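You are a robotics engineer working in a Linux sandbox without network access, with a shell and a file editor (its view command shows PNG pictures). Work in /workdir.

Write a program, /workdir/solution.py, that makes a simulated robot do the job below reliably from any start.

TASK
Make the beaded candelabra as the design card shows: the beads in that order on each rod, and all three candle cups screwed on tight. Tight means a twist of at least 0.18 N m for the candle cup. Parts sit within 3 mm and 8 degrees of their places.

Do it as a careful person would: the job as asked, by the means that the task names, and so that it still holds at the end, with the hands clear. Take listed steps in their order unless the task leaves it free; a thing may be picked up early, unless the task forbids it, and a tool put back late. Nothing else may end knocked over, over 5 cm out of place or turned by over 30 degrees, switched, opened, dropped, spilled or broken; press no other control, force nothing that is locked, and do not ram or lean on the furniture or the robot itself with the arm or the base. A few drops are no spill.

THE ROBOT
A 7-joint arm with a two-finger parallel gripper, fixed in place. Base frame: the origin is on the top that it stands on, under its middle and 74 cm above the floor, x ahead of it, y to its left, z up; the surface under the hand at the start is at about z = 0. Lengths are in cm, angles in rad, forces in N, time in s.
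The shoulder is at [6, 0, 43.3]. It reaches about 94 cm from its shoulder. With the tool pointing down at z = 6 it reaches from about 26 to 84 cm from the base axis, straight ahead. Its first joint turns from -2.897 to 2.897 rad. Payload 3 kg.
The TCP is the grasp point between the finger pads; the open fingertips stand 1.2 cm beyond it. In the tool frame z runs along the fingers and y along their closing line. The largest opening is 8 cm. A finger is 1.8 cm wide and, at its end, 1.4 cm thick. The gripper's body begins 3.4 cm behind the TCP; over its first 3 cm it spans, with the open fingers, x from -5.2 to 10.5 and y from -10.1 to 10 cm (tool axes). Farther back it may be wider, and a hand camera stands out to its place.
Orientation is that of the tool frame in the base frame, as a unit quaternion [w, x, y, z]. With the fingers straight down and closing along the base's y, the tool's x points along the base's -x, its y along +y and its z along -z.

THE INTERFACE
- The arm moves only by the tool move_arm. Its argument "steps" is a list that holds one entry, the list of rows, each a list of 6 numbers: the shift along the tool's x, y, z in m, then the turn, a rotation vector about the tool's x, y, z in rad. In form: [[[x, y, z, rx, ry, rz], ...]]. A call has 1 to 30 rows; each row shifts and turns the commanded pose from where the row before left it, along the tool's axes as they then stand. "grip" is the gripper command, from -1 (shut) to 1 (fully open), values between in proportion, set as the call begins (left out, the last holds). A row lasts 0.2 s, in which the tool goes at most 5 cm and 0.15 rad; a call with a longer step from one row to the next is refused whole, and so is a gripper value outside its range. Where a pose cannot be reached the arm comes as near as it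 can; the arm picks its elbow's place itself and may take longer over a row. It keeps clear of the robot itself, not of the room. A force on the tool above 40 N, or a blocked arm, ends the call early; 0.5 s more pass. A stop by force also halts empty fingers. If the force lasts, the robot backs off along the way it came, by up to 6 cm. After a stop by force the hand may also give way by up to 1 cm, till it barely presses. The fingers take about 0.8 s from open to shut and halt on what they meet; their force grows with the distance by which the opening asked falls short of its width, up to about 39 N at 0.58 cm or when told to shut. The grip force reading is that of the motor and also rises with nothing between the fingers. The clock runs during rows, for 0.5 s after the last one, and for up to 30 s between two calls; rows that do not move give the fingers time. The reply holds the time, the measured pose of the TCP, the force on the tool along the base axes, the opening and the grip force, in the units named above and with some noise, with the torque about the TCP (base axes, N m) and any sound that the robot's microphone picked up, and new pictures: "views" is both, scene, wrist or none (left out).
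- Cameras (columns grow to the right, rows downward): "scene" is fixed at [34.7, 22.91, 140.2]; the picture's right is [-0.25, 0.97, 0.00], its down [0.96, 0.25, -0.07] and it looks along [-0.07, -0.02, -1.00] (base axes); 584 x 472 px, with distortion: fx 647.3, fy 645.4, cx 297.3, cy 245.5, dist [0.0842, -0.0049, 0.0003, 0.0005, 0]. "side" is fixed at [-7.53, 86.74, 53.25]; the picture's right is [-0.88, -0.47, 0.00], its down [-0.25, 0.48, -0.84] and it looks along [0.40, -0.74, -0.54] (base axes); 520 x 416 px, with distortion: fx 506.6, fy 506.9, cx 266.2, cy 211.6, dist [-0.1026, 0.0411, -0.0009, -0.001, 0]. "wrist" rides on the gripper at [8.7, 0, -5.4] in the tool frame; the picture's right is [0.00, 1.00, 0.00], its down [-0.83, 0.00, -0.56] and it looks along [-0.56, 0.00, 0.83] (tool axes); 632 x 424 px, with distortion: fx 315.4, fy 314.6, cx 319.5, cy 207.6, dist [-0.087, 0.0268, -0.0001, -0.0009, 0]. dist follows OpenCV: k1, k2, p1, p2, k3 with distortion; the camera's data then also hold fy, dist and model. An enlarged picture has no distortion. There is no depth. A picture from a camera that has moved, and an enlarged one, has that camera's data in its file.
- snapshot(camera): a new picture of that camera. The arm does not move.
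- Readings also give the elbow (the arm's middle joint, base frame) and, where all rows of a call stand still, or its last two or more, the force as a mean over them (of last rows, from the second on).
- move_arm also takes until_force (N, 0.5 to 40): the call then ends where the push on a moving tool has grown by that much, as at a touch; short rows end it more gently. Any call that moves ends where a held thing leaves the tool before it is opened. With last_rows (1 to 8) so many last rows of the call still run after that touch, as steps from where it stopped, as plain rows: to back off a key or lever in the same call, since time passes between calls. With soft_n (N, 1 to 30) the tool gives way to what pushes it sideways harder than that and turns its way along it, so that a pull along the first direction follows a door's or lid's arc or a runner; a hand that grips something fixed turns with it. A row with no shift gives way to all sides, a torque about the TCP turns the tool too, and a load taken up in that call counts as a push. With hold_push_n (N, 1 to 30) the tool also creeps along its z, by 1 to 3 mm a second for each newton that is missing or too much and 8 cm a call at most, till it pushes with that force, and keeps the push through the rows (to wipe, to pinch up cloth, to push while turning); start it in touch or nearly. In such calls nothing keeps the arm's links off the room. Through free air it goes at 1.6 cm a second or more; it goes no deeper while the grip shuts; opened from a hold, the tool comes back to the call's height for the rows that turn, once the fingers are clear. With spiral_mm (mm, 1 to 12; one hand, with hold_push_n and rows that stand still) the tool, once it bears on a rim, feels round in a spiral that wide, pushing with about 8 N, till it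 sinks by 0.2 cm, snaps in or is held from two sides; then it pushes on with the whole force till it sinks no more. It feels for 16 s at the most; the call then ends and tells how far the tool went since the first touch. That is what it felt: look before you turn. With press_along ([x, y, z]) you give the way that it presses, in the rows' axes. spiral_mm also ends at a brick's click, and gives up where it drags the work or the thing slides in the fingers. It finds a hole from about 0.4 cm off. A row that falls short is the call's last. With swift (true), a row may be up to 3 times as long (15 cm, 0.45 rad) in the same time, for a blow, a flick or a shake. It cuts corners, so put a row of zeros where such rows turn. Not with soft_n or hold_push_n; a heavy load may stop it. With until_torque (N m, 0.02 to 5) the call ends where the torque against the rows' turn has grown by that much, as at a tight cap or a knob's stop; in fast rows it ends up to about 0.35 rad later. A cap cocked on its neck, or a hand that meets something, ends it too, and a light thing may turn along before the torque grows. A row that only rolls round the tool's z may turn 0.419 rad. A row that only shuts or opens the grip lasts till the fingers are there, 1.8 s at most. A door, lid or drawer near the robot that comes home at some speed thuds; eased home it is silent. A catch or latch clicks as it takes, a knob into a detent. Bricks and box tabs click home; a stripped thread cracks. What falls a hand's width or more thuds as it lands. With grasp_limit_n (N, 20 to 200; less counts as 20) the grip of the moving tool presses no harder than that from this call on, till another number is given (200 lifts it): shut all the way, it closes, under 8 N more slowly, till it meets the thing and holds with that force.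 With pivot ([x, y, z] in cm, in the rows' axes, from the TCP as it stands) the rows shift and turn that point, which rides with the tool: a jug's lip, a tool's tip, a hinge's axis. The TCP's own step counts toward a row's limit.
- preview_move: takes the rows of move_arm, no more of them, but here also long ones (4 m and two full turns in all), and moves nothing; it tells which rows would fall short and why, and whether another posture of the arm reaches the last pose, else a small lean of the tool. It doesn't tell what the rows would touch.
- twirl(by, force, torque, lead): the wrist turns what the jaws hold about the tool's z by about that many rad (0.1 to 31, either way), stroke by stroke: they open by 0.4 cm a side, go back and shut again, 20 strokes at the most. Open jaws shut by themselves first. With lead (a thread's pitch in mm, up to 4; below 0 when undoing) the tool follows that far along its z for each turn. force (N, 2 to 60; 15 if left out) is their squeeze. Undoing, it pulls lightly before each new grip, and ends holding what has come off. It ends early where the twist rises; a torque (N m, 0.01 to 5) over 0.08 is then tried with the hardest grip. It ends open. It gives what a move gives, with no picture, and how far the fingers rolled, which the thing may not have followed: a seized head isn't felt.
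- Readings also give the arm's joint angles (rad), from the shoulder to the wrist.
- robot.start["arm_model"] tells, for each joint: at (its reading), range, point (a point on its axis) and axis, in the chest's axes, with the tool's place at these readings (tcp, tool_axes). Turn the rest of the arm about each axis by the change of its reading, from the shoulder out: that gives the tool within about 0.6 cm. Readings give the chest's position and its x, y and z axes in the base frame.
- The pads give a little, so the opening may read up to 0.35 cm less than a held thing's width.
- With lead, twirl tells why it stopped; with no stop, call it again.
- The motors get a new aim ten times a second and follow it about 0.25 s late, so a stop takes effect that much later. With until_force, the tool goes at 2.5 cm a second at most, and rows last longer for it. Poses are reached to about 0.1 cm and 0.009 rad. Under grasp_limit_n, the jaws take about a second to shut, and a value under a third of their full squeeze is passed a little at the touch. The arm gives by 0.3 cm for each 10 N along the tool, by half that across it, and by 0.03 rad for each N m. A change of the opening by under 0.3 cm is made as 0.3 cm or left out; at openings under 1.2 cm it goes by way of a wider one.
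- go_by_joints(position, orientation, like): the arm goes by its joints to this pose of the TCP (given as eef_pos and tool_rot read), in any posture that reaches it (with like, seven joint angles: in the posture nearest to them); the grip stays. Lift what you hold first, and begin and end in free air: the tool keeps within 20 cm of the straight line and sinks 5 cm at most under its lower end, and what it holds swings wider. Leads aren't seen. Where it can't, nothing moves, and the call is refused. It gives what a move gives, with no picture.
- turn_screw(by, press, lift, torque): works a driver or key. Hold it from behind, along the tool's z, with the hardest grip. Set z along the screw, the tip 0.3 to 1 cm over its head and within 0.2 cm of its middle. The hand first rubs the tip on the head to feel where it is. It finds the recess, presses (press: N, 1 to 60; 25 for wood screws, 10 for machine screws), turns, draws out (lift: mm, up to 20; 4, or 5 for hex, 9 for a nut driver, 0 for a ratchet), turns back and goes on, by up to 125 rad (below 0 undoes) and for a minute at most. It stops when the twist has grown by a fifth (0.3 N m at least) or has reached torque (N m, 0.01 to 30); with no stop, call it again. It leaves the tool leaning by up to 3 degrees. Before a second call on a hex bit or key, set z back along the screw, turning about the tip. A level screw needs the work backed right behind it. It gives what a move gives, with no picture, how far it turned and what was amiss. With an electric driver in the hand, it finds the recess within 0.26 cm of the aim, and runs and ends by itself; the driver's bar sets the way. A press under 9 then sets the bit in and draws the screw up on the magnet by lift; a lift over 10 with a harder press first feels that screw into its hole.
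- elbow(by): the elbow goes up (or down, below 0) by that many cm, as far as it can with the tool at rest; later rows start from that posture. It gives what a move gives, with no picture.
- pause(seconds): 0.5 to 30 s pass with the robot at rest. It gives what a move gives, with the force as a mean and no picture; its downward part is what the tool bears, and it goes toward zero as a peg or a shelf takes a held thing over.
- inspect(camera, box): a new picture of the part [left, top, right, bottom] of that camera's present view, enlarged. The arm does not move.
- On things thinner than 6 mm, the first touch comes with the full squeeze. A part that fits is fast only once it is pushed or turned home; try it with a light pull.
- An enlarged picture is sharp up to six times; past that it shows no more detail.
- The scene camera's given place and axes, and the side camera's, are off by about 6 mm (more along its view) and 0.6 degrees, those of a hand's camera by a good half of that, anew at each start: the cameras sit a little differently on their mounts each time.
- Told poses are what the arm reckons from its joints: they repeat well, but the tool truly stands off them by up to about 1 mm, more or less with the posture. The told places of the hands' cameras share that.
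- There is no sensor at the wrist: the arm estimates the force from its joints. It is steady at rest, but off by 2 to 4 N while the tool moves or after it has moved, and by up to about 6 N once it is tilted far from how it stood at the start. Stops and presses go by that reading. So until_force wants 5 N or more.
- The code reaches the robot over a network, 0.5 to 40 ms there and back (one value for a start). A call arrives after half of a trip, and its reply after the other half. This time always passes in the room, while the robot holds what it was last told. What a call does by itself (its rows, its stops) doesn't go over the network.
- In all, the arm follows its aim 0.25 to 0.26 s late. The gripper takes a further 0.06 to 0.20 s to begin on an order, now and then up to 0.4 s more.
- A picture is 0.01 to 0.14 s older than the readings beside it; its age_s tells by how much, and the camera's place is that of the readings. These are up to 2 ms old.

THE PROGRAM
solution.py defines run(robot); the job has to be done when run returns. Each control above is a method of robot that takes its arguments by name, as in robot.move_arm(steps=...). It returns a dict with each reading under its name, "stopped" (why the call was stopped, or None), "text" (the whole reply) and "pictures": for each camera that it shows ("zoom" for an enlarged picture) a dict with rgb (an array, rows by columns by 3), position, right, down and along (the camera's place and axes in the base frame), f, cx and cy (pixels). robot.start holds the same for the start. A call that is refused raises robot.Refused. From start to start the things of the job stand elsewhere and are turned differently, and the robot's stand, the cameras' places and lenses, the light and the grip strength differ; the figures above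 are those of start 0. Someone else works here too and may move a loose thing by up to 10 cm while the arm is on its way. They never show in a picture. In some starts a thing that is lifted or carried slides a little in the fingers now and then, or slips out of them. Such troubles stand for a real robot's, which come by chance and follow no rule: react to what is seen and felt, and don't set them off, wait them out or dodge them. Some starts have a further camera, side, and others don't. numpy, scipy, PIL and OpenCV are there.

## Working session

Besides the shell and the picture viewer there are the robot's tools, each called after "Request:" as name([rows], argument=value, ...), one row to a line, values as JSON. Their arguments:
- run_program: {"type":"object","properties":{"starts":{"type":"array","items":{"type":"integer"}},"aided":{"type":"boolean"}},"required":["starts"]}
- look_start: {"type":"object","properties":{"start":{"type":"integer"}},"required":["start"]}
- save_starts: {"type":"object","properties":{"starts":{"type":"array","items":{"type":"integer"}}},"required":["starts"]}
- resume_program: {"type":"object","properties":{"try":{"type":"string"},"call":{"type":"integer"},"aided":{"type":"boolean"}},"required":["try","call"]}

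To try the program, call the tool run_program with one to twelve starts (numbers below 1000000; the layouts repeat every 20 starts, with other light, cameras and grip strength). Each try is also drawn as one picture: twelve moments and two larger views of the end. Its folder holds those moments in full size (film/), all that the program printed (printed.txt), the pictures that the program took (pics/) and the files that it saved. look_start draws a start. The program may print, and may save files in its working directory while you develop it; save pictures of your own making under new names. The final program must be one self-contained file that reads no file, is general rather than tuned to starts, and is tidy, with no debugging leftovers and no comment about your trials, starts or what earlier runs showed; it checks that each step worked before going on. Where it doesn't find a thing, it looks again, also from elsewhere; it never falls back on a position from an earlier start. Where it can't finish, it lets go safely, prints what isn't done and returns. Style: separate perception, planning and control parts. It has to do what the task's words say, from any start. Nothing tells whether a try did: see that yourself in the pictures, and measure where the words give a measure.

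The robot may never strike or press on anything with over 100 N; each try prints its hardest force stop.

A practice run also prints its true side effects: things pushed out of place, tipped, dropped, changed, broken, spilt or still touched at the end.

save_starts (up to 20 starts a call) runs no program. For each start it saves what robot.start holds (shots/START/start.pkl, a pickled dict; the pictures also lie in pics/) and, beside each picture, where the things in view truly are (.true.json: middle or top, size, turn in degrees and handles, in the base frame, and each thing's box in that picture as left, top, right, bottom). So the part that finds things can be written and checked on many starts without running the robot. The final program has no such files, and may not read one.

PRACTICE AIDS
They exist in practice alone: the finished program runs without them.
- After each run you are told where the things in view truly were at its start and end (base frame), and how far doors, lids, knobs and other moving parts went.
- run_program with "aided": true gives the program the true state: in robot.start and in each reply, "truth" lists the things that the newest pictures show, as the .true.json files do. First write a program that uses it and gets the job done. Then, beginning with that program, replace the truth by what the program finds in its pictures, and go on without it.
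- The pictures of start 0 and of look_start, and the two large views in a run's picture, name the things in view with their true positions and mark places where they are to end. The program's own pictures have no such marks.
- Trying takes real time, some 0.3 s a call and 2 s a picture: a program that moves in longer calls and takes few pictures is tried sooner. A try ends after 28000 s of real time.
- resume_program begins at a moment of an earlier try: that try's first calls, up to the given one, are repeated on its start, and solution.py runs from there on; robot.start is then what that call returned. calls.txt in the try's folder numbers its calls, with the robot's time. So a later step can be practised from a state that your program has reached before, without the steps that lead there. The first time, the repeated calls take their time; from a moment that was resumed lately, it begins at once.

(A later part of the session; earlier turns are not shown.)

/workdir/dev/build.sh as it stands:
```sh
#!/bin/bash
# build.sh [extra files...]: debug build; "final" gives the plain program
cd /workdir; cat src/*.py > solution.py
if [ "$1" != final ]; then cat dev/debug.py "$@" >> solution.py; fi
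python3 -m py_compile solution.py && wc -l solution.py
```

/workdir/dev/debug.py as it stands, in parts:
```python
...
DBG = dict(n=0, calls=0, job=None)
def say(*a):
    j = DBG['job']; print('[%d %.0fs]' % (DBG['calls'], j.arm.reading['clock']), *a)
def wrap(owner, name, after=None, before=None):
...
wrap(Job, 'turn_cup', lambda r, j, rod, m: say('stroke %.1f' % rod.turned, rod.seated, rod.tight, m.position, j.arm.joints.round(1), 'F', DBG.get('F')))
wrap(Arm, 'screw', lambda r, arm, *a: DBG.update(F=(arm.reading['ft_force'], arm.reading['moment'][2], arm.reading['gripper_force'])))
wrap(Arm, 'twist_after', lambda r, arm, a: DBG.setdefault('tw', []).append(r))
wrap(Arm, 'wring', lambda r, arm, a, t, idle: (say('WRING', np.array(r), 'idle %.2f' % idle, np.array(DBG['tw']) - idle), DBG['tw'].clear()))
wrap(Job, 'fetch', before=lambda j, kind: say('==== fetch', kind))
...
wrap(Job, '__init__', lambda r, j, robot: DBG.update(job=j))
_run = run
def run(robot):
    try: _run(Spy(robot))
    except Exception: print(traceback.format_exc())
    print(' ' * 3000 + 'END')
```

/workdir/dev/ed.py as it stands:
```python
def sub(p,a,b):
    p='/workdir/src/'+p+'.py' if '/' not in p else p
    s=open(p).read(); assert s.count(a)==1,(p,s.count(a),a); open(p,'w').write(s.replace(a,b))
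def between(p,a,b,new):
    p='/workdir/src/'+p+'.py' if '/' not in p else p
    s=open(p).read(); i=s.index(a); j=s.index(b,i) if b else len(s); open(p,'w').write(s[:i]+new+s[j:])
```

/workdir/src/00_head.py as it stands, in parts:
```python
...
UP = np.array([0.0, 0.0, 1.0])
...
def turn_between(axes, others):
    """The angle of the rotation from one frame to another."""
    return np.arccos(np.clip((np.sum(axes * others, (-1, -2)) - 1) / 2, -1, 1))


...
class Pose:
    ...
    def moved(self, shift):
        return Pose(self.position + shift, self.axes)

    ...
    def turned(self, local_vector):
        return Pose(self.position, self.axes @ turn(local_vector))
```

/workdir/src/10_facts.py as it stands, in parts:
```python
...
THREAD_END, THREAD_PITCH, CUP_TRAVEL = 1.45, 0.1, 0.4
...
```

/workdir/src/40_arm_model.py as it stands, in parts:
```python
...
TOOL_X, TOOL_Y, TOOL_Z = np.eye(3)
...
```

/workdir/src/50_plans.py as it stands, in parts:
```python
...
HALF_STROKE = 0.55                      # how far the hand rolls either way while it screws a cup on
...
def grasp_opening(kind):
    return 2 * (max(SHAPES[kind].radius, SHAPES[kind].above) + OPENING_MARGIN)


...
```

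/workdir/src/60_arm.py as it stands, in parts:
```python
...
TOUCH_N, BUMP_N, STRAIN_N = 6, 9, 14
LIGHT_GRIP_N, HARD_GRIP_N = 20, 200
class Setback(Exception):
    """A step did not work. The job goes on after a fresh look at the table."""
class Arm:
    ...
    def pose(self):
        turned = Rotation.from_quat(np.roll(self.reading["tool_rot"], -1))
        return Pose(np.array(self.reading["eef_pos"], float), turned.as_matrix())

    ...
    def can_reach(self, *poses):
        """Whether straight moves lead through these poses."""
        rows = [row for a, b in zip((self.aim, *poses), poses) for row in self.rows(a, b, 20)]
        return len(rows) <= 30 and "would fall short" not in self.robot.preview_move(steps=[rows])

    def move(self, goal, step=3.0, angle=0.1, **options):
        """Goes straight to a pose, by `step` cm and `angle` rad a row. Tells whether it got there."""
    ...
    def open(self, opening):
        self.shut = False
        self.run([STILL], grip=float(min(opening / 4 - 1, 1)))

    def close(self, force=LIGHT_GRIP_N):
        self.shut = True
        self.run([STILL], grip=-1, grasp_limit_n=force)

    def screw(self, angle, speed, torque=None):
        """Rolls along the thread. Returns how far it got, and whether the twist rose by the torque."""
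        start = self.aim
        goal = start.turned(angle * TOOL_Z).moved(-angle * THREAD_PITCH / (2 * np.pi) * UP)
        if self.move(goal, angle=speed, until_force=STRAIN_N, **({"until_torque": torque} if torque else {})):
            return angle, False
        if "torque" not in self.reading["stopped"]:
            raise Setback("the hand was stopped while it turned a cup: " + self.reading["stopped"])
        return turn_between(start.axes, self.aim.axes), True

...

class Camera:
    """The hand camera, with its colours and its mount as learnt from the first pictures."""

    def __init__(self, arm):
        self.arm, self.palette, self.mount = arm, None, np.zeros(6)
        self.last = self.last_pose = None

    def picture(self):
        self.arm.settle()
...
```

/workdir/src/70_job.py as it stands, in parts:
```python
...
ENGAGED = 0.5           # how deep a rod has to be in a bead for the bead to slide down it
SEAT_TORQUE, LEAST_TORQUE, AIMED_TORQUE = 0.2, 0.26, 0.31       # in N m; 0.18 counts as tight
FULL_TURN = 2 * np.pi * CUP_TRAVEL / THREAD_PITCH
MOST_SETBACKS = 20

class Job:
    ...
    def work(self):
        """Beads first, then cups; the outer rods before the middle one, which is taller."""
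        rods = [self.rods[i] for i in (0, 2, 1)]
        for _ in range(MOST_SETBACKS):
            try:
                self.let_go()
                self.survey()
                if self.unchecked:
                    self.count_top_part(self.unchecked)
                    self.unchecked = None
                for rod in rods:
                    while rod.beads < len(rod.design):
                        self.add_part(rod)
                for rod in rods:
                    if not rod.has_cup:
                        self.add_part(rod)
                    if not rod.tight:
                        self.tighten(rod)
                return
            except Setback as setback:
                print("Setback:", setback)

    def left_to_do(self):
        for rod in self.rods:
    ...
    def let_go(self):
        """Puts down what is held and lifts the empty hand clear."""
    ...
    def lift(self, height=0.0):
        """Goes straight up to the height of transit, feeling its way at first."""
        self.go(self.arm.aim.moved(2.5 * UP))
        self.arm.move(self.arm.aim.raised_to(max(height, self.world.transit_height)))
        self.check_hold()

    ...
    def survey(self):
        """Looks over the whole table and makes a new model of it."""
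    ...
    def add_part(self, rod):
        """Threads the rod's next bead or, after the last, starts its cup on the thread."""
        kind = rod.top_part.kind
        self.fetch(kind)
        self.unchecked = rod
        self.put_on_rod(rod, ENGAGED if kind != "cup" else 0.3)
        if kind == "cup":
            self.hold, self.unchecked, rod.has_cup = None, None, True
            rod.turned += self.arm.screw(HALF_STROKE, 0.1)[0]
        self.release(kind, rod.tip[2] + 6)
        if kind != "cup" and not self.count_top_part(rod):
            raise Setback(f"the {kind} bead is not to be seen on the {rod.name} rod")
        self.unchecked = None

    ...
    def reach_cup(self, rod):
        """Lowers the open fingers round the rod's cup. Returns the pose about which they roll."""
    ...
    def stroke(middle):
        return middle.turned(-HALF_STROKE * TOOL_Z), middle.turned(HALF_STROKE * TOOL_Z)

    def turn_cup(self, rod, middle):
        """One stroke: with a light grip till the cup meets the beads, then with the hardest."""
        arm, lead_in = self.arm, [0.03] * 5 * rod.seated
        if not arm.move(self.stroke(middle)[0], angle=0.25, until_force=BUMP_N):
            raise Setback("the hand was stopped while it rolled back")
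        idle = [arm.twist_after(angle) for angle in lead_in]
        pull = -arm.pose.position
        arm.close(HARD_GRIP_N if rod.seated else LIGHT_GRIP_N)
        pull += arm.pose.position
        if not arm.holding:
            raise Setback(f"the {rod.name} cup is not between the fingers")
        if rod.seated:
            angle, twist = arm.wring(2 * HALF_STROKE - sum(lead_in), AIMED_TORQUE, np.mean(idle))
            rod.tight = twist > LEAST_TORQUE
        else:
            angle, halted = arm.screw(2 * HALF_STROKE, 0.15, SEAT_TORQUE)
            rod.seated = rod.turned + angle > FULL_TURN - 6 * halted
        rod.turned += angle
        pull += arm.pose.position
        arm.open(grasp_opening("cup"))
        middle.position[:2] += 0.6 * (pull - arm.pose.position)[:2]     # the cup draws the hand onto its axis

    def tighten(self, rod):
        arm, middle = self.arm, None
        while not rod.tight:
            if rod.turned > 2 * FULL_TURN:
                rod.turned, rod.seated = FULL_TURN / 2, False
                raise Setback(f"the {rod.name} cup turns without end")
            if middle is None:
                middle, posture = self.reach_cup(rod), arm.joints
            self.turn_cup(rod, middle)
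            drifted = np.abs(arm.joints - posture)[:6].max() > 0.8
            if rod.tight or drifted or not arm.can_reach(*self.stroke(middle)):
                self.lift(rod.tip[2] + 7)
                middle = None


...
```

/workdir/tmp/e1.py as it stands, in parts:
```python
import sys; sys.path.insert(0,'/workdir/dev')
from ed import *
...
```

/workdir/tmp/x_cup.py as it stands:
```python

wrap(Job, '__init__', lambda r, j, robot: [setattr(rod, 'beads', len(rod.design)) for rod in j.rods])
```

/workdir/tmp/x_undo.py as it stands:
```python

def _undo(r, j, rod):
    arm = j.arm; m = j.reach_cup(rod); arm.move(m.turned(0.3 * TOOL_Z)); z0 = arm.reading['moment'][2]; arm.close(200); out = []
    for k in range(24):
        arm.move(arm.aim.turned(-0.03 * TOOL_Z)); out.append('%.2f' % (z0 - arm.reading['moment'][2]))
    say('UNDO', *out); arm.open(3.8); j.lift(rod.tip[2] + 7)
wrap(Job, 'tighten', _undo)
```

Request:
resume_program(try="012_start5", call=913)

```text
start 5: the program ran to its end; ended at 1391 s after 385 calls; force stops 0; side effects: none; picture: runs/020_start5/film.png
truly, at the start (base frame, cm): candelabra base middle [34.5, 14.1, 7.5], turned -114.0 degrees; spacer bead middle [31.5, 42.0, 1.3], turned -84.0 degrees; round bead middle [26.5, 43.6, 2.1], turned 130.0 degrees; barrel bead middle [35.0, 48.0, 2.1], turned -137.0 degrees; spacer bead middle [32.1, 34.3, 1.3], turned 76.0 degrees; spacer bead middle [26.7, -16.9, 1.3], turned 94.0 degrees; round bead middle [29.8, -22.2, 2.1], turned -118.0 degrees; barrel bead middle [25.9, -6.6, 2.1], turned 174.0 degrees; spacer bead middle [41.6, -9.3, 1.3], turned 169.0 degrees; spacer bead middle [41.3, -21.6, 1.3], turned 119.0 degrees; round bead middle [18.0, 50.3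, 1.3], turned -139.0 degrees; disc bead middle [25.8, -11.5, 1.4], turned 22.0 degrees; barrel bead middle [39.5, 33.2, 2.1], turned -121.0 degrees; disc bead middle [33.8, -11.9, 1.4], turned -29.0 degrees; round bead middle [27.7, 35.5, 2.1], turned -79.0 degrees; spacer bead middle [33.4, -2.1, 0.5], turned 63.0 degrees
truly, at the end (base frame, cm): candelabra base middle [34.6, 14.0, 7.5], turned -114.0 degrees; spacer bead middle [38.0, 21.8, 9.1], turned -86.0 degrees; round bead middle [31.2, 6.2, 4.8], turned -125.0 degrees; barrel bead middle [34.6, 14.0, 8.4], turned 81.0 degrees; spacer bead middle [31.2, 6.2, 9.1], turned 171.0 degrees; spacer bead middle [34.6, 14.0, 13.7], turned 164.0 degrees; round bead middle [38.0, 21.8, 4.8], turned 175.0 degrees; barrel bead middle [38.0, 21.7, 7.3], turned 65.0 degrees; spacer bead middle [38.0, 21.7, 3.1], turned -140.0 degrees; spacer bead middle [34.6, 14.0, 3.0], turned -145.0 degrees; round bead middle [34.5, 14.0, 12.0], turned -180.0 degrees; disc bead middle [34.6, 14.0, 10.2], turned -15.0 degrees; barrel bead middle [31.2, 6.2, 7.3], turned 31.0 degrees; disc bead middle [34.6, 13.9, 6.5], turned -15.0 degrees; round bead middle [34.6, 13.9, 4.7], turned -58.0 degrees; spacer bead middle [31.2, 6.2, 3.1], turned 79.0 degrees
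                                                                                                                                                                                                                                                                                                                                                                                                                                                                                                                                                                                                                                                                                                                                                                                                                                                                                                                                                                                                                                                                                                                                                                                                                                                                                                                                                                                                                                                                                                                                                                                                                                                                                                                                                                                                                                                                                                                                                                                                                                                                                                                                                                                                                                                                                                                                                                                                                                                                                                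                                                                                                END
```

```bash
cd /workdir && grep -E 'WRING|UNDO|Setback|!!|Trace|stroke 2[4-9]|complete|Not done' runs/020_start5/printed.txt | cut -c1-220; tail -c 3600 runs/020_start5/printed.txt | head -c 700
```

```text
Setback: the hand was stopped while it turned a cup: stopped in row 2: the force on the tool changed by as much as was asked; the commanded pose now lies on the row's line, as far along as the tool got
[151 1151s] !! move_arm [31.01, 6.2, 26.23] [-2.0, -1.8, 1.2] 3.54 ['out of reach, approached as far as the arm can: row 6 (row 6: joint 5, 6 at its end (1 is at the shoulder); short by 2.9 cm and 0.0 rad)']
Setback: the hand was stopped while it turned a cup: stopped in row 3: the force on the tool changed by as much as was asked; the commanded pose now lies on the row's line, as far along as the tool got
[255 1252s] !! move_arm [30.98, 6.24, 24.29] [-2.4, -2.0, 1.0] 3.5 ['out of reach, approached as far as the arm can: row 5 (row 5: joint 6, 7 at its end (1 is at the shoulder); short by 2.2 cm and 0.0 rad)']
Traceback (most recent call last):
] = time.process_time() - t; DBG['pre'] = pre
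                                 ~^^^^^^^^^
  File "solution.py", line 1725, in tighten
    self.turn_cup(rod, middle)
    ~~~~~~~~~~~~~^^^^^^^^^^^^^
  File "solution.py", line 1750, in g
    t = time.process_time(); r = f(*a, **k); DBG['dt'] = time.process_time() - t; DBG['pre'] = pre
                                 ~^^^^^^^^^
  File "solution.py", line 1697, in turn_cup
    arm, lead_in = self.arm, [0.03] * 5 * rod.seated
                             ~~~~~~~~~~~^~~~~~~~~~~~
TypeError: can't multiply sequence by non-int of type 'numpy.bool'

                                                                                                        
```

```bash
cd /workdir && grep -v '^ *$' runs/020_start5/printed.txt | head -90 | cut -c1-190 | grep -vE 'fit|hold' | head -70
```

```text
[76 1052s] base [34.45 14.03] 65.9 sc 0.73 mount [-0.04 -0.36  0.44 -0.    0.    0.  ] cup(42,-16)0.95 cup(40,40)0.91 cup(40,48)0.87 10.7s
[76 1052s] ==== fetch cup
[77 1064s] plan_grasp [40.5 40.5  3.7] yaw 160 pitch 0 roll 0 cost 0.3 q [ 0.8  0.4  0.   2.3 -0.   0.5 -1.9] 0.0s
[85 1073s] plan_grasp [40.45 40.44  3.7 ] yaw 160 pitch 0 roll 0 cost 0.1 q [ 0.8  0.4  0.   2.3 -0.   0.5 -1.9] 0.0s
[89 1079s] plan_grasp [40.48 40.43  3.66] yaw 160 pitch 0 roll 0 cost 0.1 q [ 0.8  0.4  0.   2.3 -0.   0.5 -1.9] 0.0s
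[92 1084s] creep True left [ 0.02  0.09 -0.  ] of 0.00 F [-1.7, 0.3, 1.6] tilt 0.001
[98 1090s] plan_threading [30.99  6.26 12.47] yaw 60 pitch 0 roll -0 cost 1.7 q [-0.5  0.2  0.9  2.7  2.6 -0.4 -3.3] 0.0s
[101 1094s] REFUSED go_by_joints it found no way there; nothing moved
[101 1094s] plan_threading [30.96  6.29 12.47] yaw -112 pitch 0 roll -0 cost 1.8 q [ 1.   0.2 -0.9  2.7 -2.6 -0.4 -1.6] 0.0s
[106 1100s] REFUSED go_by_joints it found no way there; nothing moved
[106 1100s] plan_threading [30.99  6.27 12.47] yaw 83 pitch 0 roll -0 cost 2.7 q [-2.  -0.3  2.   2.7 -2.4 -0.4  1.1] 0.0s
[115 1110s] d005 rod [31.03  6.29 10.4 ] sc 0.50 free 
[118 1113s] d006 rod [31.07  6.28 10.4 ] sc 0.53 free [31.06  6.35 10.31]
[124 1121s] creep False left [-0.01 -0.04 -0.65] of -0.90 F [-0.5, -1.2, 2.3] tilt 0.004
[129 1127s] plan_threading [31.05  6.31 12.55] yaw 68 pitch 0 roll 0 cost 1.6 q [ 1.   0.2 -0.9  2.7 -2.6 -0.4  1.5] 0.0s
[136 1134s] creep True left [-0.05  0.11 -0.02] of 0.00 F [-2.0, -1.4, 2.0] tilt 0.003
[140 1140s] stroke 1.7 False False [31.09  6.27 12.49] [-2.4 -0.4  2.3  2.9 -1.5 -0.3  0.9] F ([-0.2, -0.3, 2.8], -0.09, 20.5)
[145 1146s] stroke 2.8 False False [31.11  6.28 12.49] [-2.3 -0.4  2.3  2.9 -1.5 -0.3  0.9] F ([0.8, 0.2, 4.4], -0.21, 20.6)
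Setback: the hand was stopped while it turned a cup: stopped in row 2: the force on the tool changed by as much as was asked; the commanded pose now lies on the row's line, as far along as t
[151 1151s] !! move_arm [31.01, 6.2, 26.23] [-2.0, -1.8, 1.2] 3.54 ['out of reach, approached as far as the arm can: row 6 (row 6: joint 5, 6 at its end (1 is at the shoulder); short by 2.9 
[227 1210s] base [34.45 14.01] 65.9 sc 0.68 mount [-0.02 -0.35  0.45 -0.    0.    0.  ] cup(42,-16)0.95 cup(40,48)0.87 9.8s
[228 1220s] plan_threading [30.98  6.25 12.55] yaw 60 pitch 0 roll 0 cost 1.6 q [-0.6  0.3  1.   2.7  2.6 -0.4 -3.3] 0.0s
[240 1234s] creep True left [-0.03 -0.03  0.05] of 0.00 F [-1.4, -0.1, 1.3] tilt 0.003
[244 1241s] stroke 3.9 False False [30.96  6.17 12.55] [ 0.1  0.4  0.4  2.7  2.2 -0.2 -2.3] F ([-6.7, 1.4, 6.4], -0.18, 19.8)
[249 1247s] stroke 5.0 False False [30.97  6.15 12.55] [ 0.1  0.4  0.4  2.7  2.1 -0.2 -2.2] F ([-3.7, 0.1, 2.2], -0.07, 20.0)
Setback: the hand was stopped while it turned a cup: stopped in row 3: the force on the tool changed by as much as was asked; the commanded pose now lies on the row's line, as far along as t
[255 1252s] !! move_arm [30.98, 6.24, 24.29] [-2.4, -2.0, 1.0] 3.5 ['out of reach, approached as far as the arm can: row 5 (row 5: joint 6, 7 at its end (1 is at the shoulder); short by 2.2 
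[332 1312s] base [34.44 14.  ] 65.8 sc 0.69 mount [-0.02 -0.3   0.42  0.    0.    0.  ] cup(42,-16)0.95 cup(40,48)0.87 10.0s
[333 1323s] plan_threading [30.96  6.24 12.55] yaw 60 pitch 0 roll 0 cost 1.6 q [-0.6  0.3  1.   2.7  2.6 -0.4 -3.3] 0.0s
[345 1337s] creep True left [-0.04 -0.    0.03] of 0.00 F [-1.4, 0.5, 1.2] tilt 0.004
[349 1343s] stroke 6.1 False False [31.08  6.25 12.56] [ 0.1  0.4  0.4  2.7  2.2 -0.2 -2.2] F ([-2.6, -2.6, 3.8], -0.17, 20.2)
[354 1350s] stroke 7.2 False False [31.09  6.25 12.56] [ 0.   0.4  0.5  2.7  2.1 -0.2 -2.1] F ([-2.2, -0.1, 2.2], -0.1, 19.8)
[359 1356s] stroke 8.2 False False [31.13  6.23 12.56] [ 0.   0.4  0.5  2.7  2.1 -0.2 -2.1] F ([-1.1, -0.9, 1.2], -0.17, 19.1)
[364 1365s] stroke 9.3 False False [31.15  6.21 12.56] [ 0.   0.4  0.5  2.7  2.1 -0.2 -2.1] F ([-6.8, 1.4, 1.8], -0.22, 17.1)
[369 1372s] stroke 10.4 False False [31.09  6.2  12.56] [ 0.   0.4  0.5  2.7  2.1 -0.2 -2.1] F ([-4.5, -2.1, 2.7], -0.16, 19.8)
[374 1378s] stroke 11.5 False False [31.11  6.19 12.56] [ 0.   0.4  0.5  2.7  2.  -0.2 -2. ] F ([-3.1, 0.4, 2.7], -0.13, 20.3)
[379 1384s] stroke 12.6 False False [31.15  6.2  12.56] [ 0.   0.4  0.5  2.7  2.1 -0.2 -2.1] F ([-2.1, 0.1, 3.6], -0.23, 19.6)
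[384 1391s] stroke 13.2 False False [31.12  6.2  12.56] [-0.1  0.4  0.6  2.8  1.8 -0.2 -2.4] F ([-1.0, -2.2, 2.3], -0.14, 20.2)
Traceback (most recent call last):
  File "solution.py", line 1805, in run
    try: _run(Spy(robot))
         ~~~~^^^^^^^^^^^^
  File "solution.py", line 1734, in run
    job.work()
    ~~~~~~~~^^
  File "solution.py", line 1362, in work
    self.tighten(rod)
    ~~~~~~~~~~~~^^^^^
  File "solution.py", line 1750, in g
    t = time.process_time(); r = f(*a, **k); DBG['dt'] = time.process_time() - t; DBG['pre'] = pre
                                 ~^^^^^^^^^
  File "solution.py", line 1725, in tighten
    self.turn_cup(rod, middle)
    ~~~~~~~~~~~~~^^^^^^^^^^^^^
  File "solution.py", line 1750, in g
    t = time.process_time(); r = f(*a, **k); DBG['dt'] = time.process_time() - t; DBG['pre'] = pre
                                 ~^^^^^^^^^
  File "solution.py", line 1697, in turn_cup
    arm, lead_in = self.arm, [0.03] * 5 * rod.seated
                             ~~~~~~~~~~~^~~~~~~~~~~~
TypeError: can't multiply sequence by non-int of type 'numpy.bool'
                                                                                                                                                                                              
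```

```bash
cd /workdir && grep -v '^ *$' runs/019_start5/printed.txt | head -50 | cut -c1-170 | grep -vE 'fit|hold|grasp' | awk 'NR<18 || NR%4==0'; grep -n '' runs/020_start5/calls.txt | sed -n '1058,1066p' | cut -c1-260
```

```text
[76 1052s] base [34.45 14.04] 65.9 sc 0.73 mount [-0.02 -0.31  0.42 -0.    0.    0.  ] cup(42,-16)0.95 cup(40,40)0.91 cup(40,48)0.87 11.7s
[76 1052s] ==== fetch cup
[92 1086s] creep True left [ 0.01 -0.03 -0.01] of 0.00 F [-0.1, 0.6, 1.0] tilt 0.005
[98 1091s] plan_threading [30.99  6.25 12.46] yaw 60 pitch 1 roll -0 cost 1.7 q [-0.5  0.3  0.9  2.7  2.6 -0.4 -3.3] 0.0s
[101 1095s] REFUSED go_by_joints it found no way there; nothing moved
[101 1095s] plan_threading [30.95  6.31 12.46] yaw -112 pitch 1 roll -0 cost 1.8 q [ 1.   0.2 -0.9  2.7 -2.6 -0.4 -1.6] 0.0s
[106 1101s] REFUSED go_by_joints it found no way there; nothing moved
[106 1101s] plan_threading [30.96  6.31 12.46] yaw -135 pitch 1 roll -0 cost 2.9 q [-1.8 -0.4  1.8  2.7 -2.2 -0.5 -1.7] 0.1s
[115 1111s] d005 rod [31.04  6.17 10.4 ] sc 0.49 free 
[118 1114s] d006 rod [31.03  6.22 10.4 ] sc 0.56 free [30.96  6.13 10.27]
[124 1121s] creep False left [-0.03  0.   -0.65] of -0.90 F [-1.6, -0.8, 2.1] tilt 0.004
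[129 1127s] plan_threading [31.01  6.18 12.55] yaw 68 pitch 0 roll 0 cost 1.7 q [ 1.   0.2 -0.9  2.7 -2.6 -0.4  1.5] 0.0s
[141 1142s] creep True left [ 0.01 -0.07  0.08] of 0.00 F [0.9, 0.4, 2.8] tilt 0.004
[145 1148s] stroke 1.7 False False [31.04  6.15 12.53] [ 0.5  0.3 -0.5  2.8 -1.9 -0.2  1.2] F ([-5.7, 1.0, 4.6], -0.11, 20.5)
[150 1155s] stroke 2.8 False False [31.08  6.1  12.53] [ 0.5  0.3 -0.6  2.8 -1.8 -0.2  1.1] F ([-2.6, -0.5, -0.1], -0.12, 20.4)
[155 1161s] stroke 3.9 False False [31.06  6.15 12.53] [ 0.5  0.3 -0.6  2.8 -1.7 -0.2  1.1] F ([-4.8, 1.0, 1.4], -0.09, 19.9)
[160 1168s] stroke 5.0 False False [31.1   6.17 12.53] [ 0.6  0.3 -0.6  2.8 -1.7 -0.2  1. ] F ([-3.3, 1.9, 0.7], -0.19, 18.8)
[175 1186s] stroke 8.2 False False [31.08  6.17 12.53] [ 0.6  0.3 -0.6  2.8 -1.6 -0.2  1. ] F ([-3.3, 1.8, 1.9], -0.23, 17.8)
[195 1210s] stroke 12.3 False False [31.13  6.2  12.53] [ 0.6  0.4 -0.6  2.8 -1.6 -0.2  1. ] F ([-1.6, 1.2, 0.0], -0.19, 18.6)
[215 1234s] stroke 16.7 False False [31.17  6.21 12.53] [ 0.6  0.3 -0.6  2.8 -1.6 -0.2  1. ] F ([-0.3, 0.9, 2.1], -0.05, 17.6)
[235 1260s] stroke 21.1 False False [31.06  6.23 12.53] [ 0.6  0.3 -0.6  2.9 -1.6 -0.2  0.9] F ([-2.5, -2.4, 4.0], -0.18, 18.0)
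[255 1287s] stroke 25.5 False False [31.07  6.23 12.53] [ 0.6  0.4 -0.6  2.8 -1.7 -0.2  1. ] F ([-1.2, -3.5, 0.2], -0.09, 20.0)
[278 1310s] stroke 26.8 True True [31.01  6.28 12.53] [ 0.5  0.4 -0.5  2.8 -2.  -0.2  0.4] F ([1.0, -1.4, 2.2], 0.27, 40.9)
1058:1058 1147.4 s move_arm
1059:1059 1148.9 s move_arm
1060:1060 1149.8 s move_arm
1061:1061 1151.3 s move_arm
1062:1062 1153.2 s move_arm
1063:1063 1154.3 s move_arm
1064:1064 1156.1 s go_by_joints
1065:1065 1157.8 s go_by_joints
1066:1066 1159.5 s go_by_joints
```

```bash
cd /workdir && cat > tmp/e2.py <<'EOF'
import sys; sys.path.insert(0,'/workdir/dev')
from ed import *
between('60_arm','    def screw(self','class Camera','''    def screw(self, angle, speed, **options):
        """Rolls along the thread, by `speed` rad a row. Returns how far it got."""
        start = self.aim
        goal = start.turned(angle * TOOL_Z).moved(-angle * THREAD_PITCH / (2 * np.pi) * UP)
        self.move(goal, angle=speed, until_force=STRAIN_N, **options)
        return turn_between(start.axes, self.aim.axes)

    def twist_after(self, angle):
        """Rolls a short step along the thread and reads the twist."""
        self.screw(angle, 0.1)
        return self.reading["moment"][2]

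    def wring(self, angle, torque, idle):
        """Rolls in short steps till the twist is that much over its idle reading. Returns the twist reached."""
        twists = [0.0] * 4
        for _ in range(int(angle / 0.07)):
            twists.append(self.twist_after(0.07) - idle)
            if self.reading["stopped"]:
                return 0.0
            if np.mean(twists[-4:]) > torque:
                break
        return np.mean(twists[-4:])


''')
between('70_job','    def turn_cup(self','def run(robot)','''    def turn_cup(self, rod, middle):
        """One stroke: with a light grip till the cup meets the beads, then with the hardest."""
        arm, (first, last) = self.arm, self.stroke(middle)
        arm.move(first, angle=0.25, until_force=BUMP_N)
        idle = np.mean([arm.twist_after(0.03) for _ in range(5)]) if rod.seated else None
        start, pull = arm.aim, -arm.pose.position
        arm.close(HARD_GRIP_N if rod.seated else LIGHT_GRIP_N)
        pull += arm.pose.position
        if not arm.holding:
            raise Setback(f"the {rod.name} cup is not between the fingers")
        if rod.seated:
            rod.tight = arm.wring(turn_between(start.axes, last.axes), AIMED_TORQUE, idle) > LEAST_TORQUE
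        else:
            arm.screw(turn_between(start.axes, last.axes), 0.15, until_torque=SEAT_TORQUE)
        rod.turned += turn_between(start.axes, arm.aim.axes)
        rod.seated |= rod.turned > FULL_TURN - (4 if "torque" in (arm.reading["stopped"] or "") else 0)
        pull += arm.pose.position
        arm.open(grasp_opening("cup"))
        middle.position[:2] += 0.6 * (pull - arm.pose.position)[:2]     # the cup draws the hand onto its axis

    def tighten(self, rod):
        arm, middle = self.arm, None
        for _ in range(MOST_STROKES):
            if middle is None:
                middle, posture = self.reach_cup(rod), arm.joints
            self.turn_cup(rod, middle)
            drifted = np.abs(arm.joints - posture)[:6].max() > 0.8
            if rod.tight or drifted or not arm.can_reach(*self.stroke(middle)):
                self.lift(rod.tip[2] + 7)
                middle = None
            if rod.tight:
                return
        raise Setback(f"the {rod.name} cup does not get tight")


''')
sub('70_job','MOST_SETBACKS = 20','MOST_SETBACKS, MOST_STROKES = 20, 50')
sub('70_job','self.arm.screw(HALF_STROKE, 0.1)[0]','self.arm.screw(HALF_STROKE, 0.1)')
sub('dev/debug.py',"wrap(Arm, 'screw', lambda r, arm, *a: DBG.update(F=(arm.reading['ft_force'], arm.reading['moment'][2], arm.reading['gripper_force'])))","wrap(Arm, 'screw', lambda r, arm, *a, **k: DBG.update(F=(arm.reading['ft_force'], arm.reading['moment'][2], arm.reading['gripper_force'], (arm.reading['stopped'] or '')[17:35])))")
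sub('dev/debug.py',"say('WRING', np.array(r),","say('WRING %.2f' % r,")
EOF
python3 tmp/e2.py && dev/build.sh tmp/x_cup.py tmp/x_undo.py
```

```text
1815 solution.py
```

Request:
resume_program(try="012_start5", call=913)

```text
start 5: the program ran to its end; ended at 1836 s after 758 calls; force stops 0; side effects: none; picture: runs/021_start5/film.png
truly, at the start (base frame, cm): candelabra base middle [34.5, 14.1, 7.5], turned -114.0 degrees; spacer bead middle [31.5, 42.0, 1.3], turned -84.0 degrees; round bead middle [26.5, 43.6, 2.1], turned 130.0 degrees; barrel bead middle [35.0, 48.0, 2.1], turned -137.0 degrees; spacer bead middle [32.1, 34.3, 1.3], turned 76.0 degrees; spacer bead middle [26.7, -16.9, 1.3], turned 94.0 degrees; round bead middle [29.8, -22.2, 2.1], turned -118.0 degrees; barrel bead middle [25.9, -6.6, 2.1], turned 174.0 degrees; spacer bead middle [41.6, -9.3, 1.3], turned 169.0 degrees; spacer bead middle [41.3, -21.6, 1.3], turned 119.0 degrees; round bead middle [18.0, 50.3, 1.3], turned -139.0 degrees; disc bead middle [25.8, -11.5, 1.4], turned 22.0 degrees; barrel bead middle [39.5, 33.2, 2.1], turned -121.0 degrees; disc bead middle [33.8, -11.9, 1.4], turned -29.0 degrees; round bead middle [27.7, 35.5, 2.1], turned -79.0 degrees; spacer bead middle [33.4, -2.1, 0.5], turned 63.0 degrees
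truly, at the end (base frame, cm): candelabra base middle [34.5, 14.0, 7.5], turned -114.0 degrees; spacer bead middle [38.0, 21.8, 9.0], turned -86.0 degrees; round bead middle [31.1, 6.3, 4.7], turned -126.0 degrees; barrel bead middle [34.5, 14.0, 8.4], turned 80.0 degrees; spacer bead middle [31.0, 6.3, 9.0], turned 171.0 degrees; spacer bead middle [34.5, 14.0, 13.7], turned 163.0 degrees; round bead middle [38.0, 21.8, 4.7], turned 174.0 degrees; barrel bead middle [38.0, 21.7, 7.3], turned 65.0 degrees; spacer bead middle [38.0, 21.7, 3.1], turned -140.0 degrees; spacer bead middle [34.6, 14.0, 3.0], turned -146.0 degrees; round bead middle [34.5, 14.0, 12.0], turned -180.0 degrees; disc bead middle [34.5, 14.0, 10.2], turned -15.0 degrees; barrel bead middle [31.0, 6.2, 7.3], turned 31.0 degrees; disc bead middle [34.5, 14.0, 6.5], turned -16.0 degrees; round bead middle [34.6, 14.0, 4.7], turned -59.0 degrees; spacer bead middle [31.0, 6.2, 3.1], turned 79.0 degrees
                                                                                                                                                                                                                                                                                                                                                                                                                                                                                                                                                                                                                                                                                                                                                                                                                                                                                                                                                                                                                                                                                                                                                                                                                                                                                                                                                                                                                                                                 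                                                                                                                                                                                                                                                                                                                                                                                                                                                                                                                                                                                                                                                                                                                                                                                                                                                                                                                                                                                                                                                                                                                               END
```

```bash
cd /workdir && grep -E 'WRING|UNDO|Setback|!!|Trace|stroke 2[4-9]|complete|Not done|the force' runs/021_start5/printed.txt | cut -c1-220
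```

```text
[237 1266s] stroke 24.6 False False [30.96  6.24 12.57] [ 0.4  0.4 -0.5  2.7 -2.1 -0.2 -1.5] F ([-1.3, -1.5, 1.3], -0.25, 19.4, '')
[242 1273s] stroke 25.7 True False [30.96  6.24 12.57] [ 0.4  0.4 -0.4  2.7 -2.1 -0.2 -1.6] F ([-0.4, -0.5, 1.8], -0.13, 18.1, ' the torque grew b')
[255 1282s] WRING 0.33 idle -0.19 [ 0.03  0.02 -0.01  0.01 -0.03  0.22  0.33  0.27  0.32  0.41]
[256 1283s] stroke 26.0 True True [30.96  6.24 12.57] [ 0.4  0.4 -0.3  2.7 -2.4 -0.2 -1.8] F ([-1.4, -1.8, 0.4], 0.22, 40.5, '')
[292 1314s] UNDO 0.24 0.37 0.19 0.34 0.15 0.36 0.17 0.20 0.40 0.16 0.37 0.33 0.14 0.16 0.27 0.19 0.23 0.19 0.17 0.17 0.19 0.16 0.16 0.18
[458 1522s] stroke 24.8 False False [37.96 21.71 12.57] [ 0.   0.4  0.4  2.7 -0.8  0.2 -2.4] F ([0.4, -0.8, 0.2], -0.12, 19.7, '')
[463 1528s] stroke 25.9 True False [37.96 21.71 12.57] [ 0.   0.4  0.4  2.7 -0.8  0.2 -2.4] F ([-2.7, -1.6, 2.7], -0.13, 20.6, '')
[476 1538s] WRING 0.35 idle -0.22 [ 0.03  0.03 -0.02 -0.03 -0.03  0.14  0.3   0.34  0.35  0.41]
[477 1539s] stroke 26.2 True True [37.87 21.72 12.57] [-0.1  0.4  0.5  2.6 -1.   0.2 -2.9] F ([-2.6, -0.7, 2.8], 0.19, 41.3, '')
[513 1569s] UNDO 0.34 0.29 0.26 0.25 0.23 0.21 0.25 0.21 0.18 0.15 0.21 0.21 0.19 0.19 0.18 0.14 0.13 0.17 0.12 0.14 0.13 0.15 0.13 0.11
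[679 1768s] stroke 24.8 False False [34.52 14.03 17.26] [ 0.3  0.   0.1  3.  -0.   0.2  1. ] F ([-1.1, -4.3, 2.1], -0.13, 18.8, '')
[684 1775s] stroke 25.9 True False [34.51 14.03 17.26] [ 0.3  0.   0.1  3.  -0.   0.1  1. ] F ([-2.1, -5.4, 3.3], -0.02, 18.2, '')
[705 1791s] WRING 0.21 idle -0.14 [-0.02 -0.04  0.01  0.03  0.02  0.04  0.3   0.32  0.2   0.29  0.27  0.28  0.27  0.26  0.25  0.26  0.25  0.07]
[706 1792s] stroke 26.8 True False [34.58 14.01 17.26] [ 0.3  0.   0.1  3.  -0.   0.2  1. ] F ([-2.7, -4.1, 3.2], -0.07, 41.5, '')
[717 1800s] WRING 0.37 idle -0.27 [ 0.05  0.02 -0.02 -0.   -0.04  0.33  0.5   0.64]
[718 1801s] stroke 27.0 True True [34.57 14.03 17.26] [ 0.3  0.   0.2  3.  -0.   0.1  0.3] F ([0.5, -3.7, 2.5], 0.37, 41.1, '')
[754 1831s] UNDO 0.30 0.35 0.33 0.13 0.40 0.16 0.16 0.27 0.30 0.24 0.21 -0.03 0.13 0.19 0.18 0.01 0.08 0.20 0.02 0.04 0.06 0.09 -0.10 -0.02
The candelabra is complete.
```

```bash
cd /workdir && awk '$2>1536 && $2<1548' runs/021_start5/calls.txt && cat > tmp/x_exp.py <<'EOF'

def _work(j):
    arm = j.arm
    j.let_go(); j.survey()
    for rod in j.rods: rod.beads = len(rod.design)
    rod = max(j.rods, key=lambda r: r.tip[1]); rod.has_cup, rod.turned, rod.seated = True, 26, True
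    m = j.reach_cup(rod)
    def sweep(s, grip):
        arm.move(m.turned(-s * 0.7 * TOOL_Z), angle=.25); idle = []
        for k in range(5):
            arm.move(arm.aim.turned(s * 0.04 * TOOL_Z)); idle.append(arm.reading['moment'][2])
        arm.close(grip); out = []
        for k in range(20):
            arm.move(arm.aim.turned(s * 0.05 * TOOL_Z)); out.append(s * (arm.reading['moment'][2] - np.mean(idle)))
        say('SWEEP', s, grip, 'idle %.2f' % np.mean(idle), np.array(out), arm.reading['ft_force']); arm.open(3.5)
    for s, g in ((-1, 200), (-1, 200), (-1, 200), (1, 200), (1, 20), (1, 20), (1, 20), (-1, 200), (1, 200), (1, 200), (1, 200), (-1, 200), (-1, 200)):
        sweep(s, g)
Job.work = _work
EOF
dev/build.sh tmp/x_exp.py
```

```text
1387 1536.7 s move_arm
1388 1537.4 s move_arm
1389 1538.1 s move_arm
1390 1539.0 s move_arm
1391 1540.5 s move_arm
1392 1541.5 s move_arm
1393 1542.7 s move_arm
1394 1542.7 s preview_move
1395 1544.2 s move_arm
1396 1545.0 s move_arm
1397 1545.0 s inspect
1398 1545.2 s preview_move
1399 1546.5 s move_arm
1824 solution.py
```

Request:
resume_program(try="021_start5", call=1393)

```text
start 5: the program ran to its end; ended at 1905 s after 453 calls; force stops 0; side effects: none; picture: runs/022_start5/film.png
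truly, at the start (base frame, cm): candelabra base middle [34.5, 14.1, 7.5], turned -114.0 degrees; spacer bead middle [31.5, 42.0, 1.3], turned -84.0 degrees; round bead middle [26.5, 43.6, 2.1], turned 130.0 degrees; barrel bead middle [35.0, 48.0, 2.1], turned -137.0 degrees; spacer bead middle [32.1, 34.3, 1.3], turned 76.0 degrees; spacer bead middle [26.7, -16.9, 1.3], turned 94.0 degrees; round bead middle [29.8, -22.2, 2.1], turned -118.0 degrees; barrel bead middle [25.9, -6.6, 2.1], turned 174.0 degrees; spacer bead middle [41.6, -9.3, 1.3], turned 169.0 degrees; spacer bead middle [41.3, -21.6, 1.3], turned 119.0 degrees; round bead middle [18.0, 50.3, 1.3], turned -139.0 degrees; disc bead middle [25.8, -11.5, 1.4], turned 22.0 degrees; barrel bead middle [39.5, 33.2, 2.1], turned -121.0 degrees; disc bead middle [33.8, -11.9, 1.4], turned -29.0 degrees; round bead middle [27.7, 35.5, 2.1], turned -79.0 degrees; spacer bead middle [33.4, -2.1, 0.5], turned 63.0 degrees
truly, at the end (base frame, cm): candelabra base middle [34.5, 14.0, 7.5], turned -114.0 degrees; spacer bead middle [38.0, 21.8, 9.1], turned -86.0 degrees; round bead middle [31.0, 6.3, 4.7], turned -126.0 degrees; barrel bead middle [34.5, 14.0, 8.4], turned 80.0 degrees; spacer bead middle [31.0, 6.3, 9.0], turned 171.0 degrees; spacer bead middle [34.5, 14.1, 13.7], turned 163.0 degrees; round bead middle [38.0, 21.8, 4.8], turned 175.0 degrees; barrel bead middle [38.0, 21.8, 7.3], turned 65.0 degrees; spacer bead middle [38.0, 21.8, 3.1], turned -140.0 degrees; spacer bead middle [34.6, 14.0, 3.0], turned -146.0 degrees; round bead middle [34.5, 14.0, 12.0], turned 180.0 degrees; disc bead middle [34.5, 14.0, 10.2], turned -16.0 degrees; barrel bead middle [31.0, 6.3, 7.3], turned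 31.0 degrees; disc bead middle [34.5, 14.0, 6.5], turned -16.0 degrees; round bead middle [34.5, 14.0, 4.7], turned -59.0 degrees; spacer bead middle [31.0, 6.3, 3.1], turned 78.0 degrees
                                                                                                                                                                                                                                                                                                                                                                                                                                                                                                                                                                                                                                                                                                                                                                                                                                                                                                                                                                                                                                                                                                                                                                                                                                                                                                                                                                                                                                                                                                                                                                                                                                                                                                                                                                                                                                                                                                                                                                                                                                                                                                                                                                                                                                                                                                   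                                                                                                                                                                                                                                                                                             END
```

```bash
cd /workdir && grep -E 'SWEEP|Setback|!!|Trace' runs/022_start5/printed.txt | cut -c1-220
```

```text
[115 1645s] SWEEP -1 200 idle -0.14 [0.28 0.21 0.25 0.17 0.2  0.21 0.19 0.05 0.12 0.03 0.05 0.08 0.04 0.01 0.07 0.04 0.08 0.08 0.06 0.1 ] [-3.1, -1.1, 0.2]
[143 1666s] SWEEP -1 200 idle -0.20 [-0.01  0.01 -0.02  0.08  0.01  0.04  0.02  0.    0.05  0.15  0.14  0.15  0.09  0.    0.   -0.03  0.04 -0.02 -0.08 -0.04] [-2.0, -0.1, 3.4]
[171 1688s] SWEEP -1 200 idle -0.15 [ 0.    0.03  0.03  0.   -0.04  0.   -0.03 -0.04 -0.07 -0.04 -0.07 -0.02 -0.1   0.01 -0.01 -0.04  0.02  0.02  0.07  0.14] [-2.3, -0.4, 1.8]
[199 1708s] SWEEP 1 200 idle -0.20 [ 0.   -0.01  0.01  0.06  0.04  0.04  0.04  0.12  0.08  0.08  0.07  0.06  0.02  0.03  0.04  0.06  0.04  0.06  0.02  0.05] [-5.0, -0.2, 3.1]
[227 1730s] SWEEP 1 20 idle -0.15 [ 0.   -0.05 -0.06 -0.12 -0.12 -0.09 -0.07 -0.03  0.   -0.05 -0.02 -0.01 -0.09 -0.06 -0.06 -0.12 -0.15 -0.04 -0.03 -0.08] [-4.3, 0.3, 2.7]
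[255 1751s] SWEEP 1 20 idle -0.21 [ 0.05  0.04 -0.06 -0.03  0.06  0.02 -0.01  0.03  0.08  0.12  0.11  0.28  0.19  0.16  0.26  0.27  0.32  0.22  0.09  0.22] [-0.5, -2.3, 4.8]
[283 1773s] SWEEP 1 20 idle -0.17 [ 0.05 -0.06  0.02  0.    0.08  0.27  0.29  0.33  0.29  0.23  0.16  0.17  0.08  0.1   0.06  0.04 -0.01  0.08  0.16  0.17] [-1.5, -1.0, 3.4]
[311 1794s] SWEEP -1 200 idle -0.18 [ 0.27  0.18  0.1   0.18  0.07  0.01  0.11 -0.    0.09  0.04  0.01  0.02 -0.01 -0.01  0.07  0.04  0.05 -0.03  0.01 -0.04] [-1.3, -2.7, 2.3]
[339 1814s] SWEEP 1 200 idle -0.14 [ 0.09  0.07  0.03 -0.04 -0.01 -0.   -0.03 -0.01 -0.    0.01 -0.01  0.05  0.1   0.1   0.06  0.2   0.21  0.29  0.33  0.36] [-2.9, 0.5, 2.1]
[367 1837s] SWEEP 1 200 idle -0.21 [0.48 0.48 0.55 0.64 0.31 0.51 0.43 0.3  0.38 0.32 0.25 0.15 0.38 0.49 0.63 0.39 0.49 0.49 0.31 0.34] [-0.1, -0.9, 2.2]
[395 1860s] SWEEP 1 200 idle -0.04 [ 0.02 -0.01  0.31  0.46  0.36  0.25  0.2   0.22  0.26  0.15  0.21  0.17  0.07  0.32  0.43  0.46  0.4   0.33  0.23  0.18] [-2.5, -1.8, 2.8]
[423 1881s] SWEEP -1 200 idle -0.16 [0.33 0.29 0.13 0.04 0.   0.37 0.51 0.54 0.51 0.34 0.36 0.19 0.22 0.14 0.16 0.11 0.18 0.16 0.13 0.02] [-1.4, -1.1, 3.6]
[451 1902s] SWEEP -1 200 idle -0.15 [ 0.21  0.15  0.09  0.1   0.14  0.04 -0.    0.02  0.01  0.05  0.02  0.01  0.02  0.1   0.04  0.04  0.05  0.02  0.08  0.06] [-1.4, 1.2, 3.1]
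```

```bash
cd /workdir && cat > tmp/e3.py <<'EOF'
import sys; sys.path.insert(0,'/workdir/dev')
from ed import *
between('60_arm','    def wring(self','class Camera','''    def wring(self, angle, torque, idle):
        """Rolls in short steps till the twist is that much over its idle reading. Returns the most it met."""
        twists, most = [0.0] * 4, 0.0
        for _ in range(int(angle / 0.07)):
            twists.append(self.twist_after(0.07) - idle)
            most = max(most, np.mean(twists[-4:]))
            if self.reading["stopped"]:
                return 0.0
            if most > torque:
                break
        return most


''')
sub('70_job','0.2, 0.26, 0.31','0.2, 0.3, 0.36')
sub('70_job','''            except Setback as setback:
                print("Setback:", setback)

    def left''','''            except (Setback, ValueError) as setback:
                print("Setback:", setback)

    def left''')
sub('dev/debug.py',"print(' ' * 3000 + 'END')","print(' ' * 2000 + 'END')")
sub('dev/debug.py',"_run = run\n","""_print = print
def print(*a):
    if a[0] == 'Setback:':
        _print('[%d %.0fs]' % (DBG['calls'], DBG['job'].arm.reading['clock']), end=' ')
        if not isinstance(a[1], Setback): _print(traceback.format_exc())
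    _print(*a)
_run = run
""")
EOF
python3 tmp/e3.py && dev/build.sh; ls runs/021_start5 | grep -v '^d0' ; cat tmp/truth.py | head -20
```

```text
1813 solution.py
calls.txt
film
film.png
pics
printed.txt
solution.py
import json,glob
def truth(s):
    T={}
    for f in glob.glob(f'/workdir/shots/{s}/pics/*.true.json'):
        for t in json.load(open(f))['things']:
            T[(t['name'],tuple(t['centre']) if 'centre' in t else str(t))]=t
    return list(T.values())
if __name__=='__main__':
  for s in range(20):
    T=truth(s)
    from collections import Counter
    print(s,dict(Counter(t['name'] for t in T)))
    for t in T:
        if 'bead' not in t['name'] or (t['tilt']>1 and t['tilt']<179): print('    ',{k:v for k,v in t.items() if k!='box'})
```

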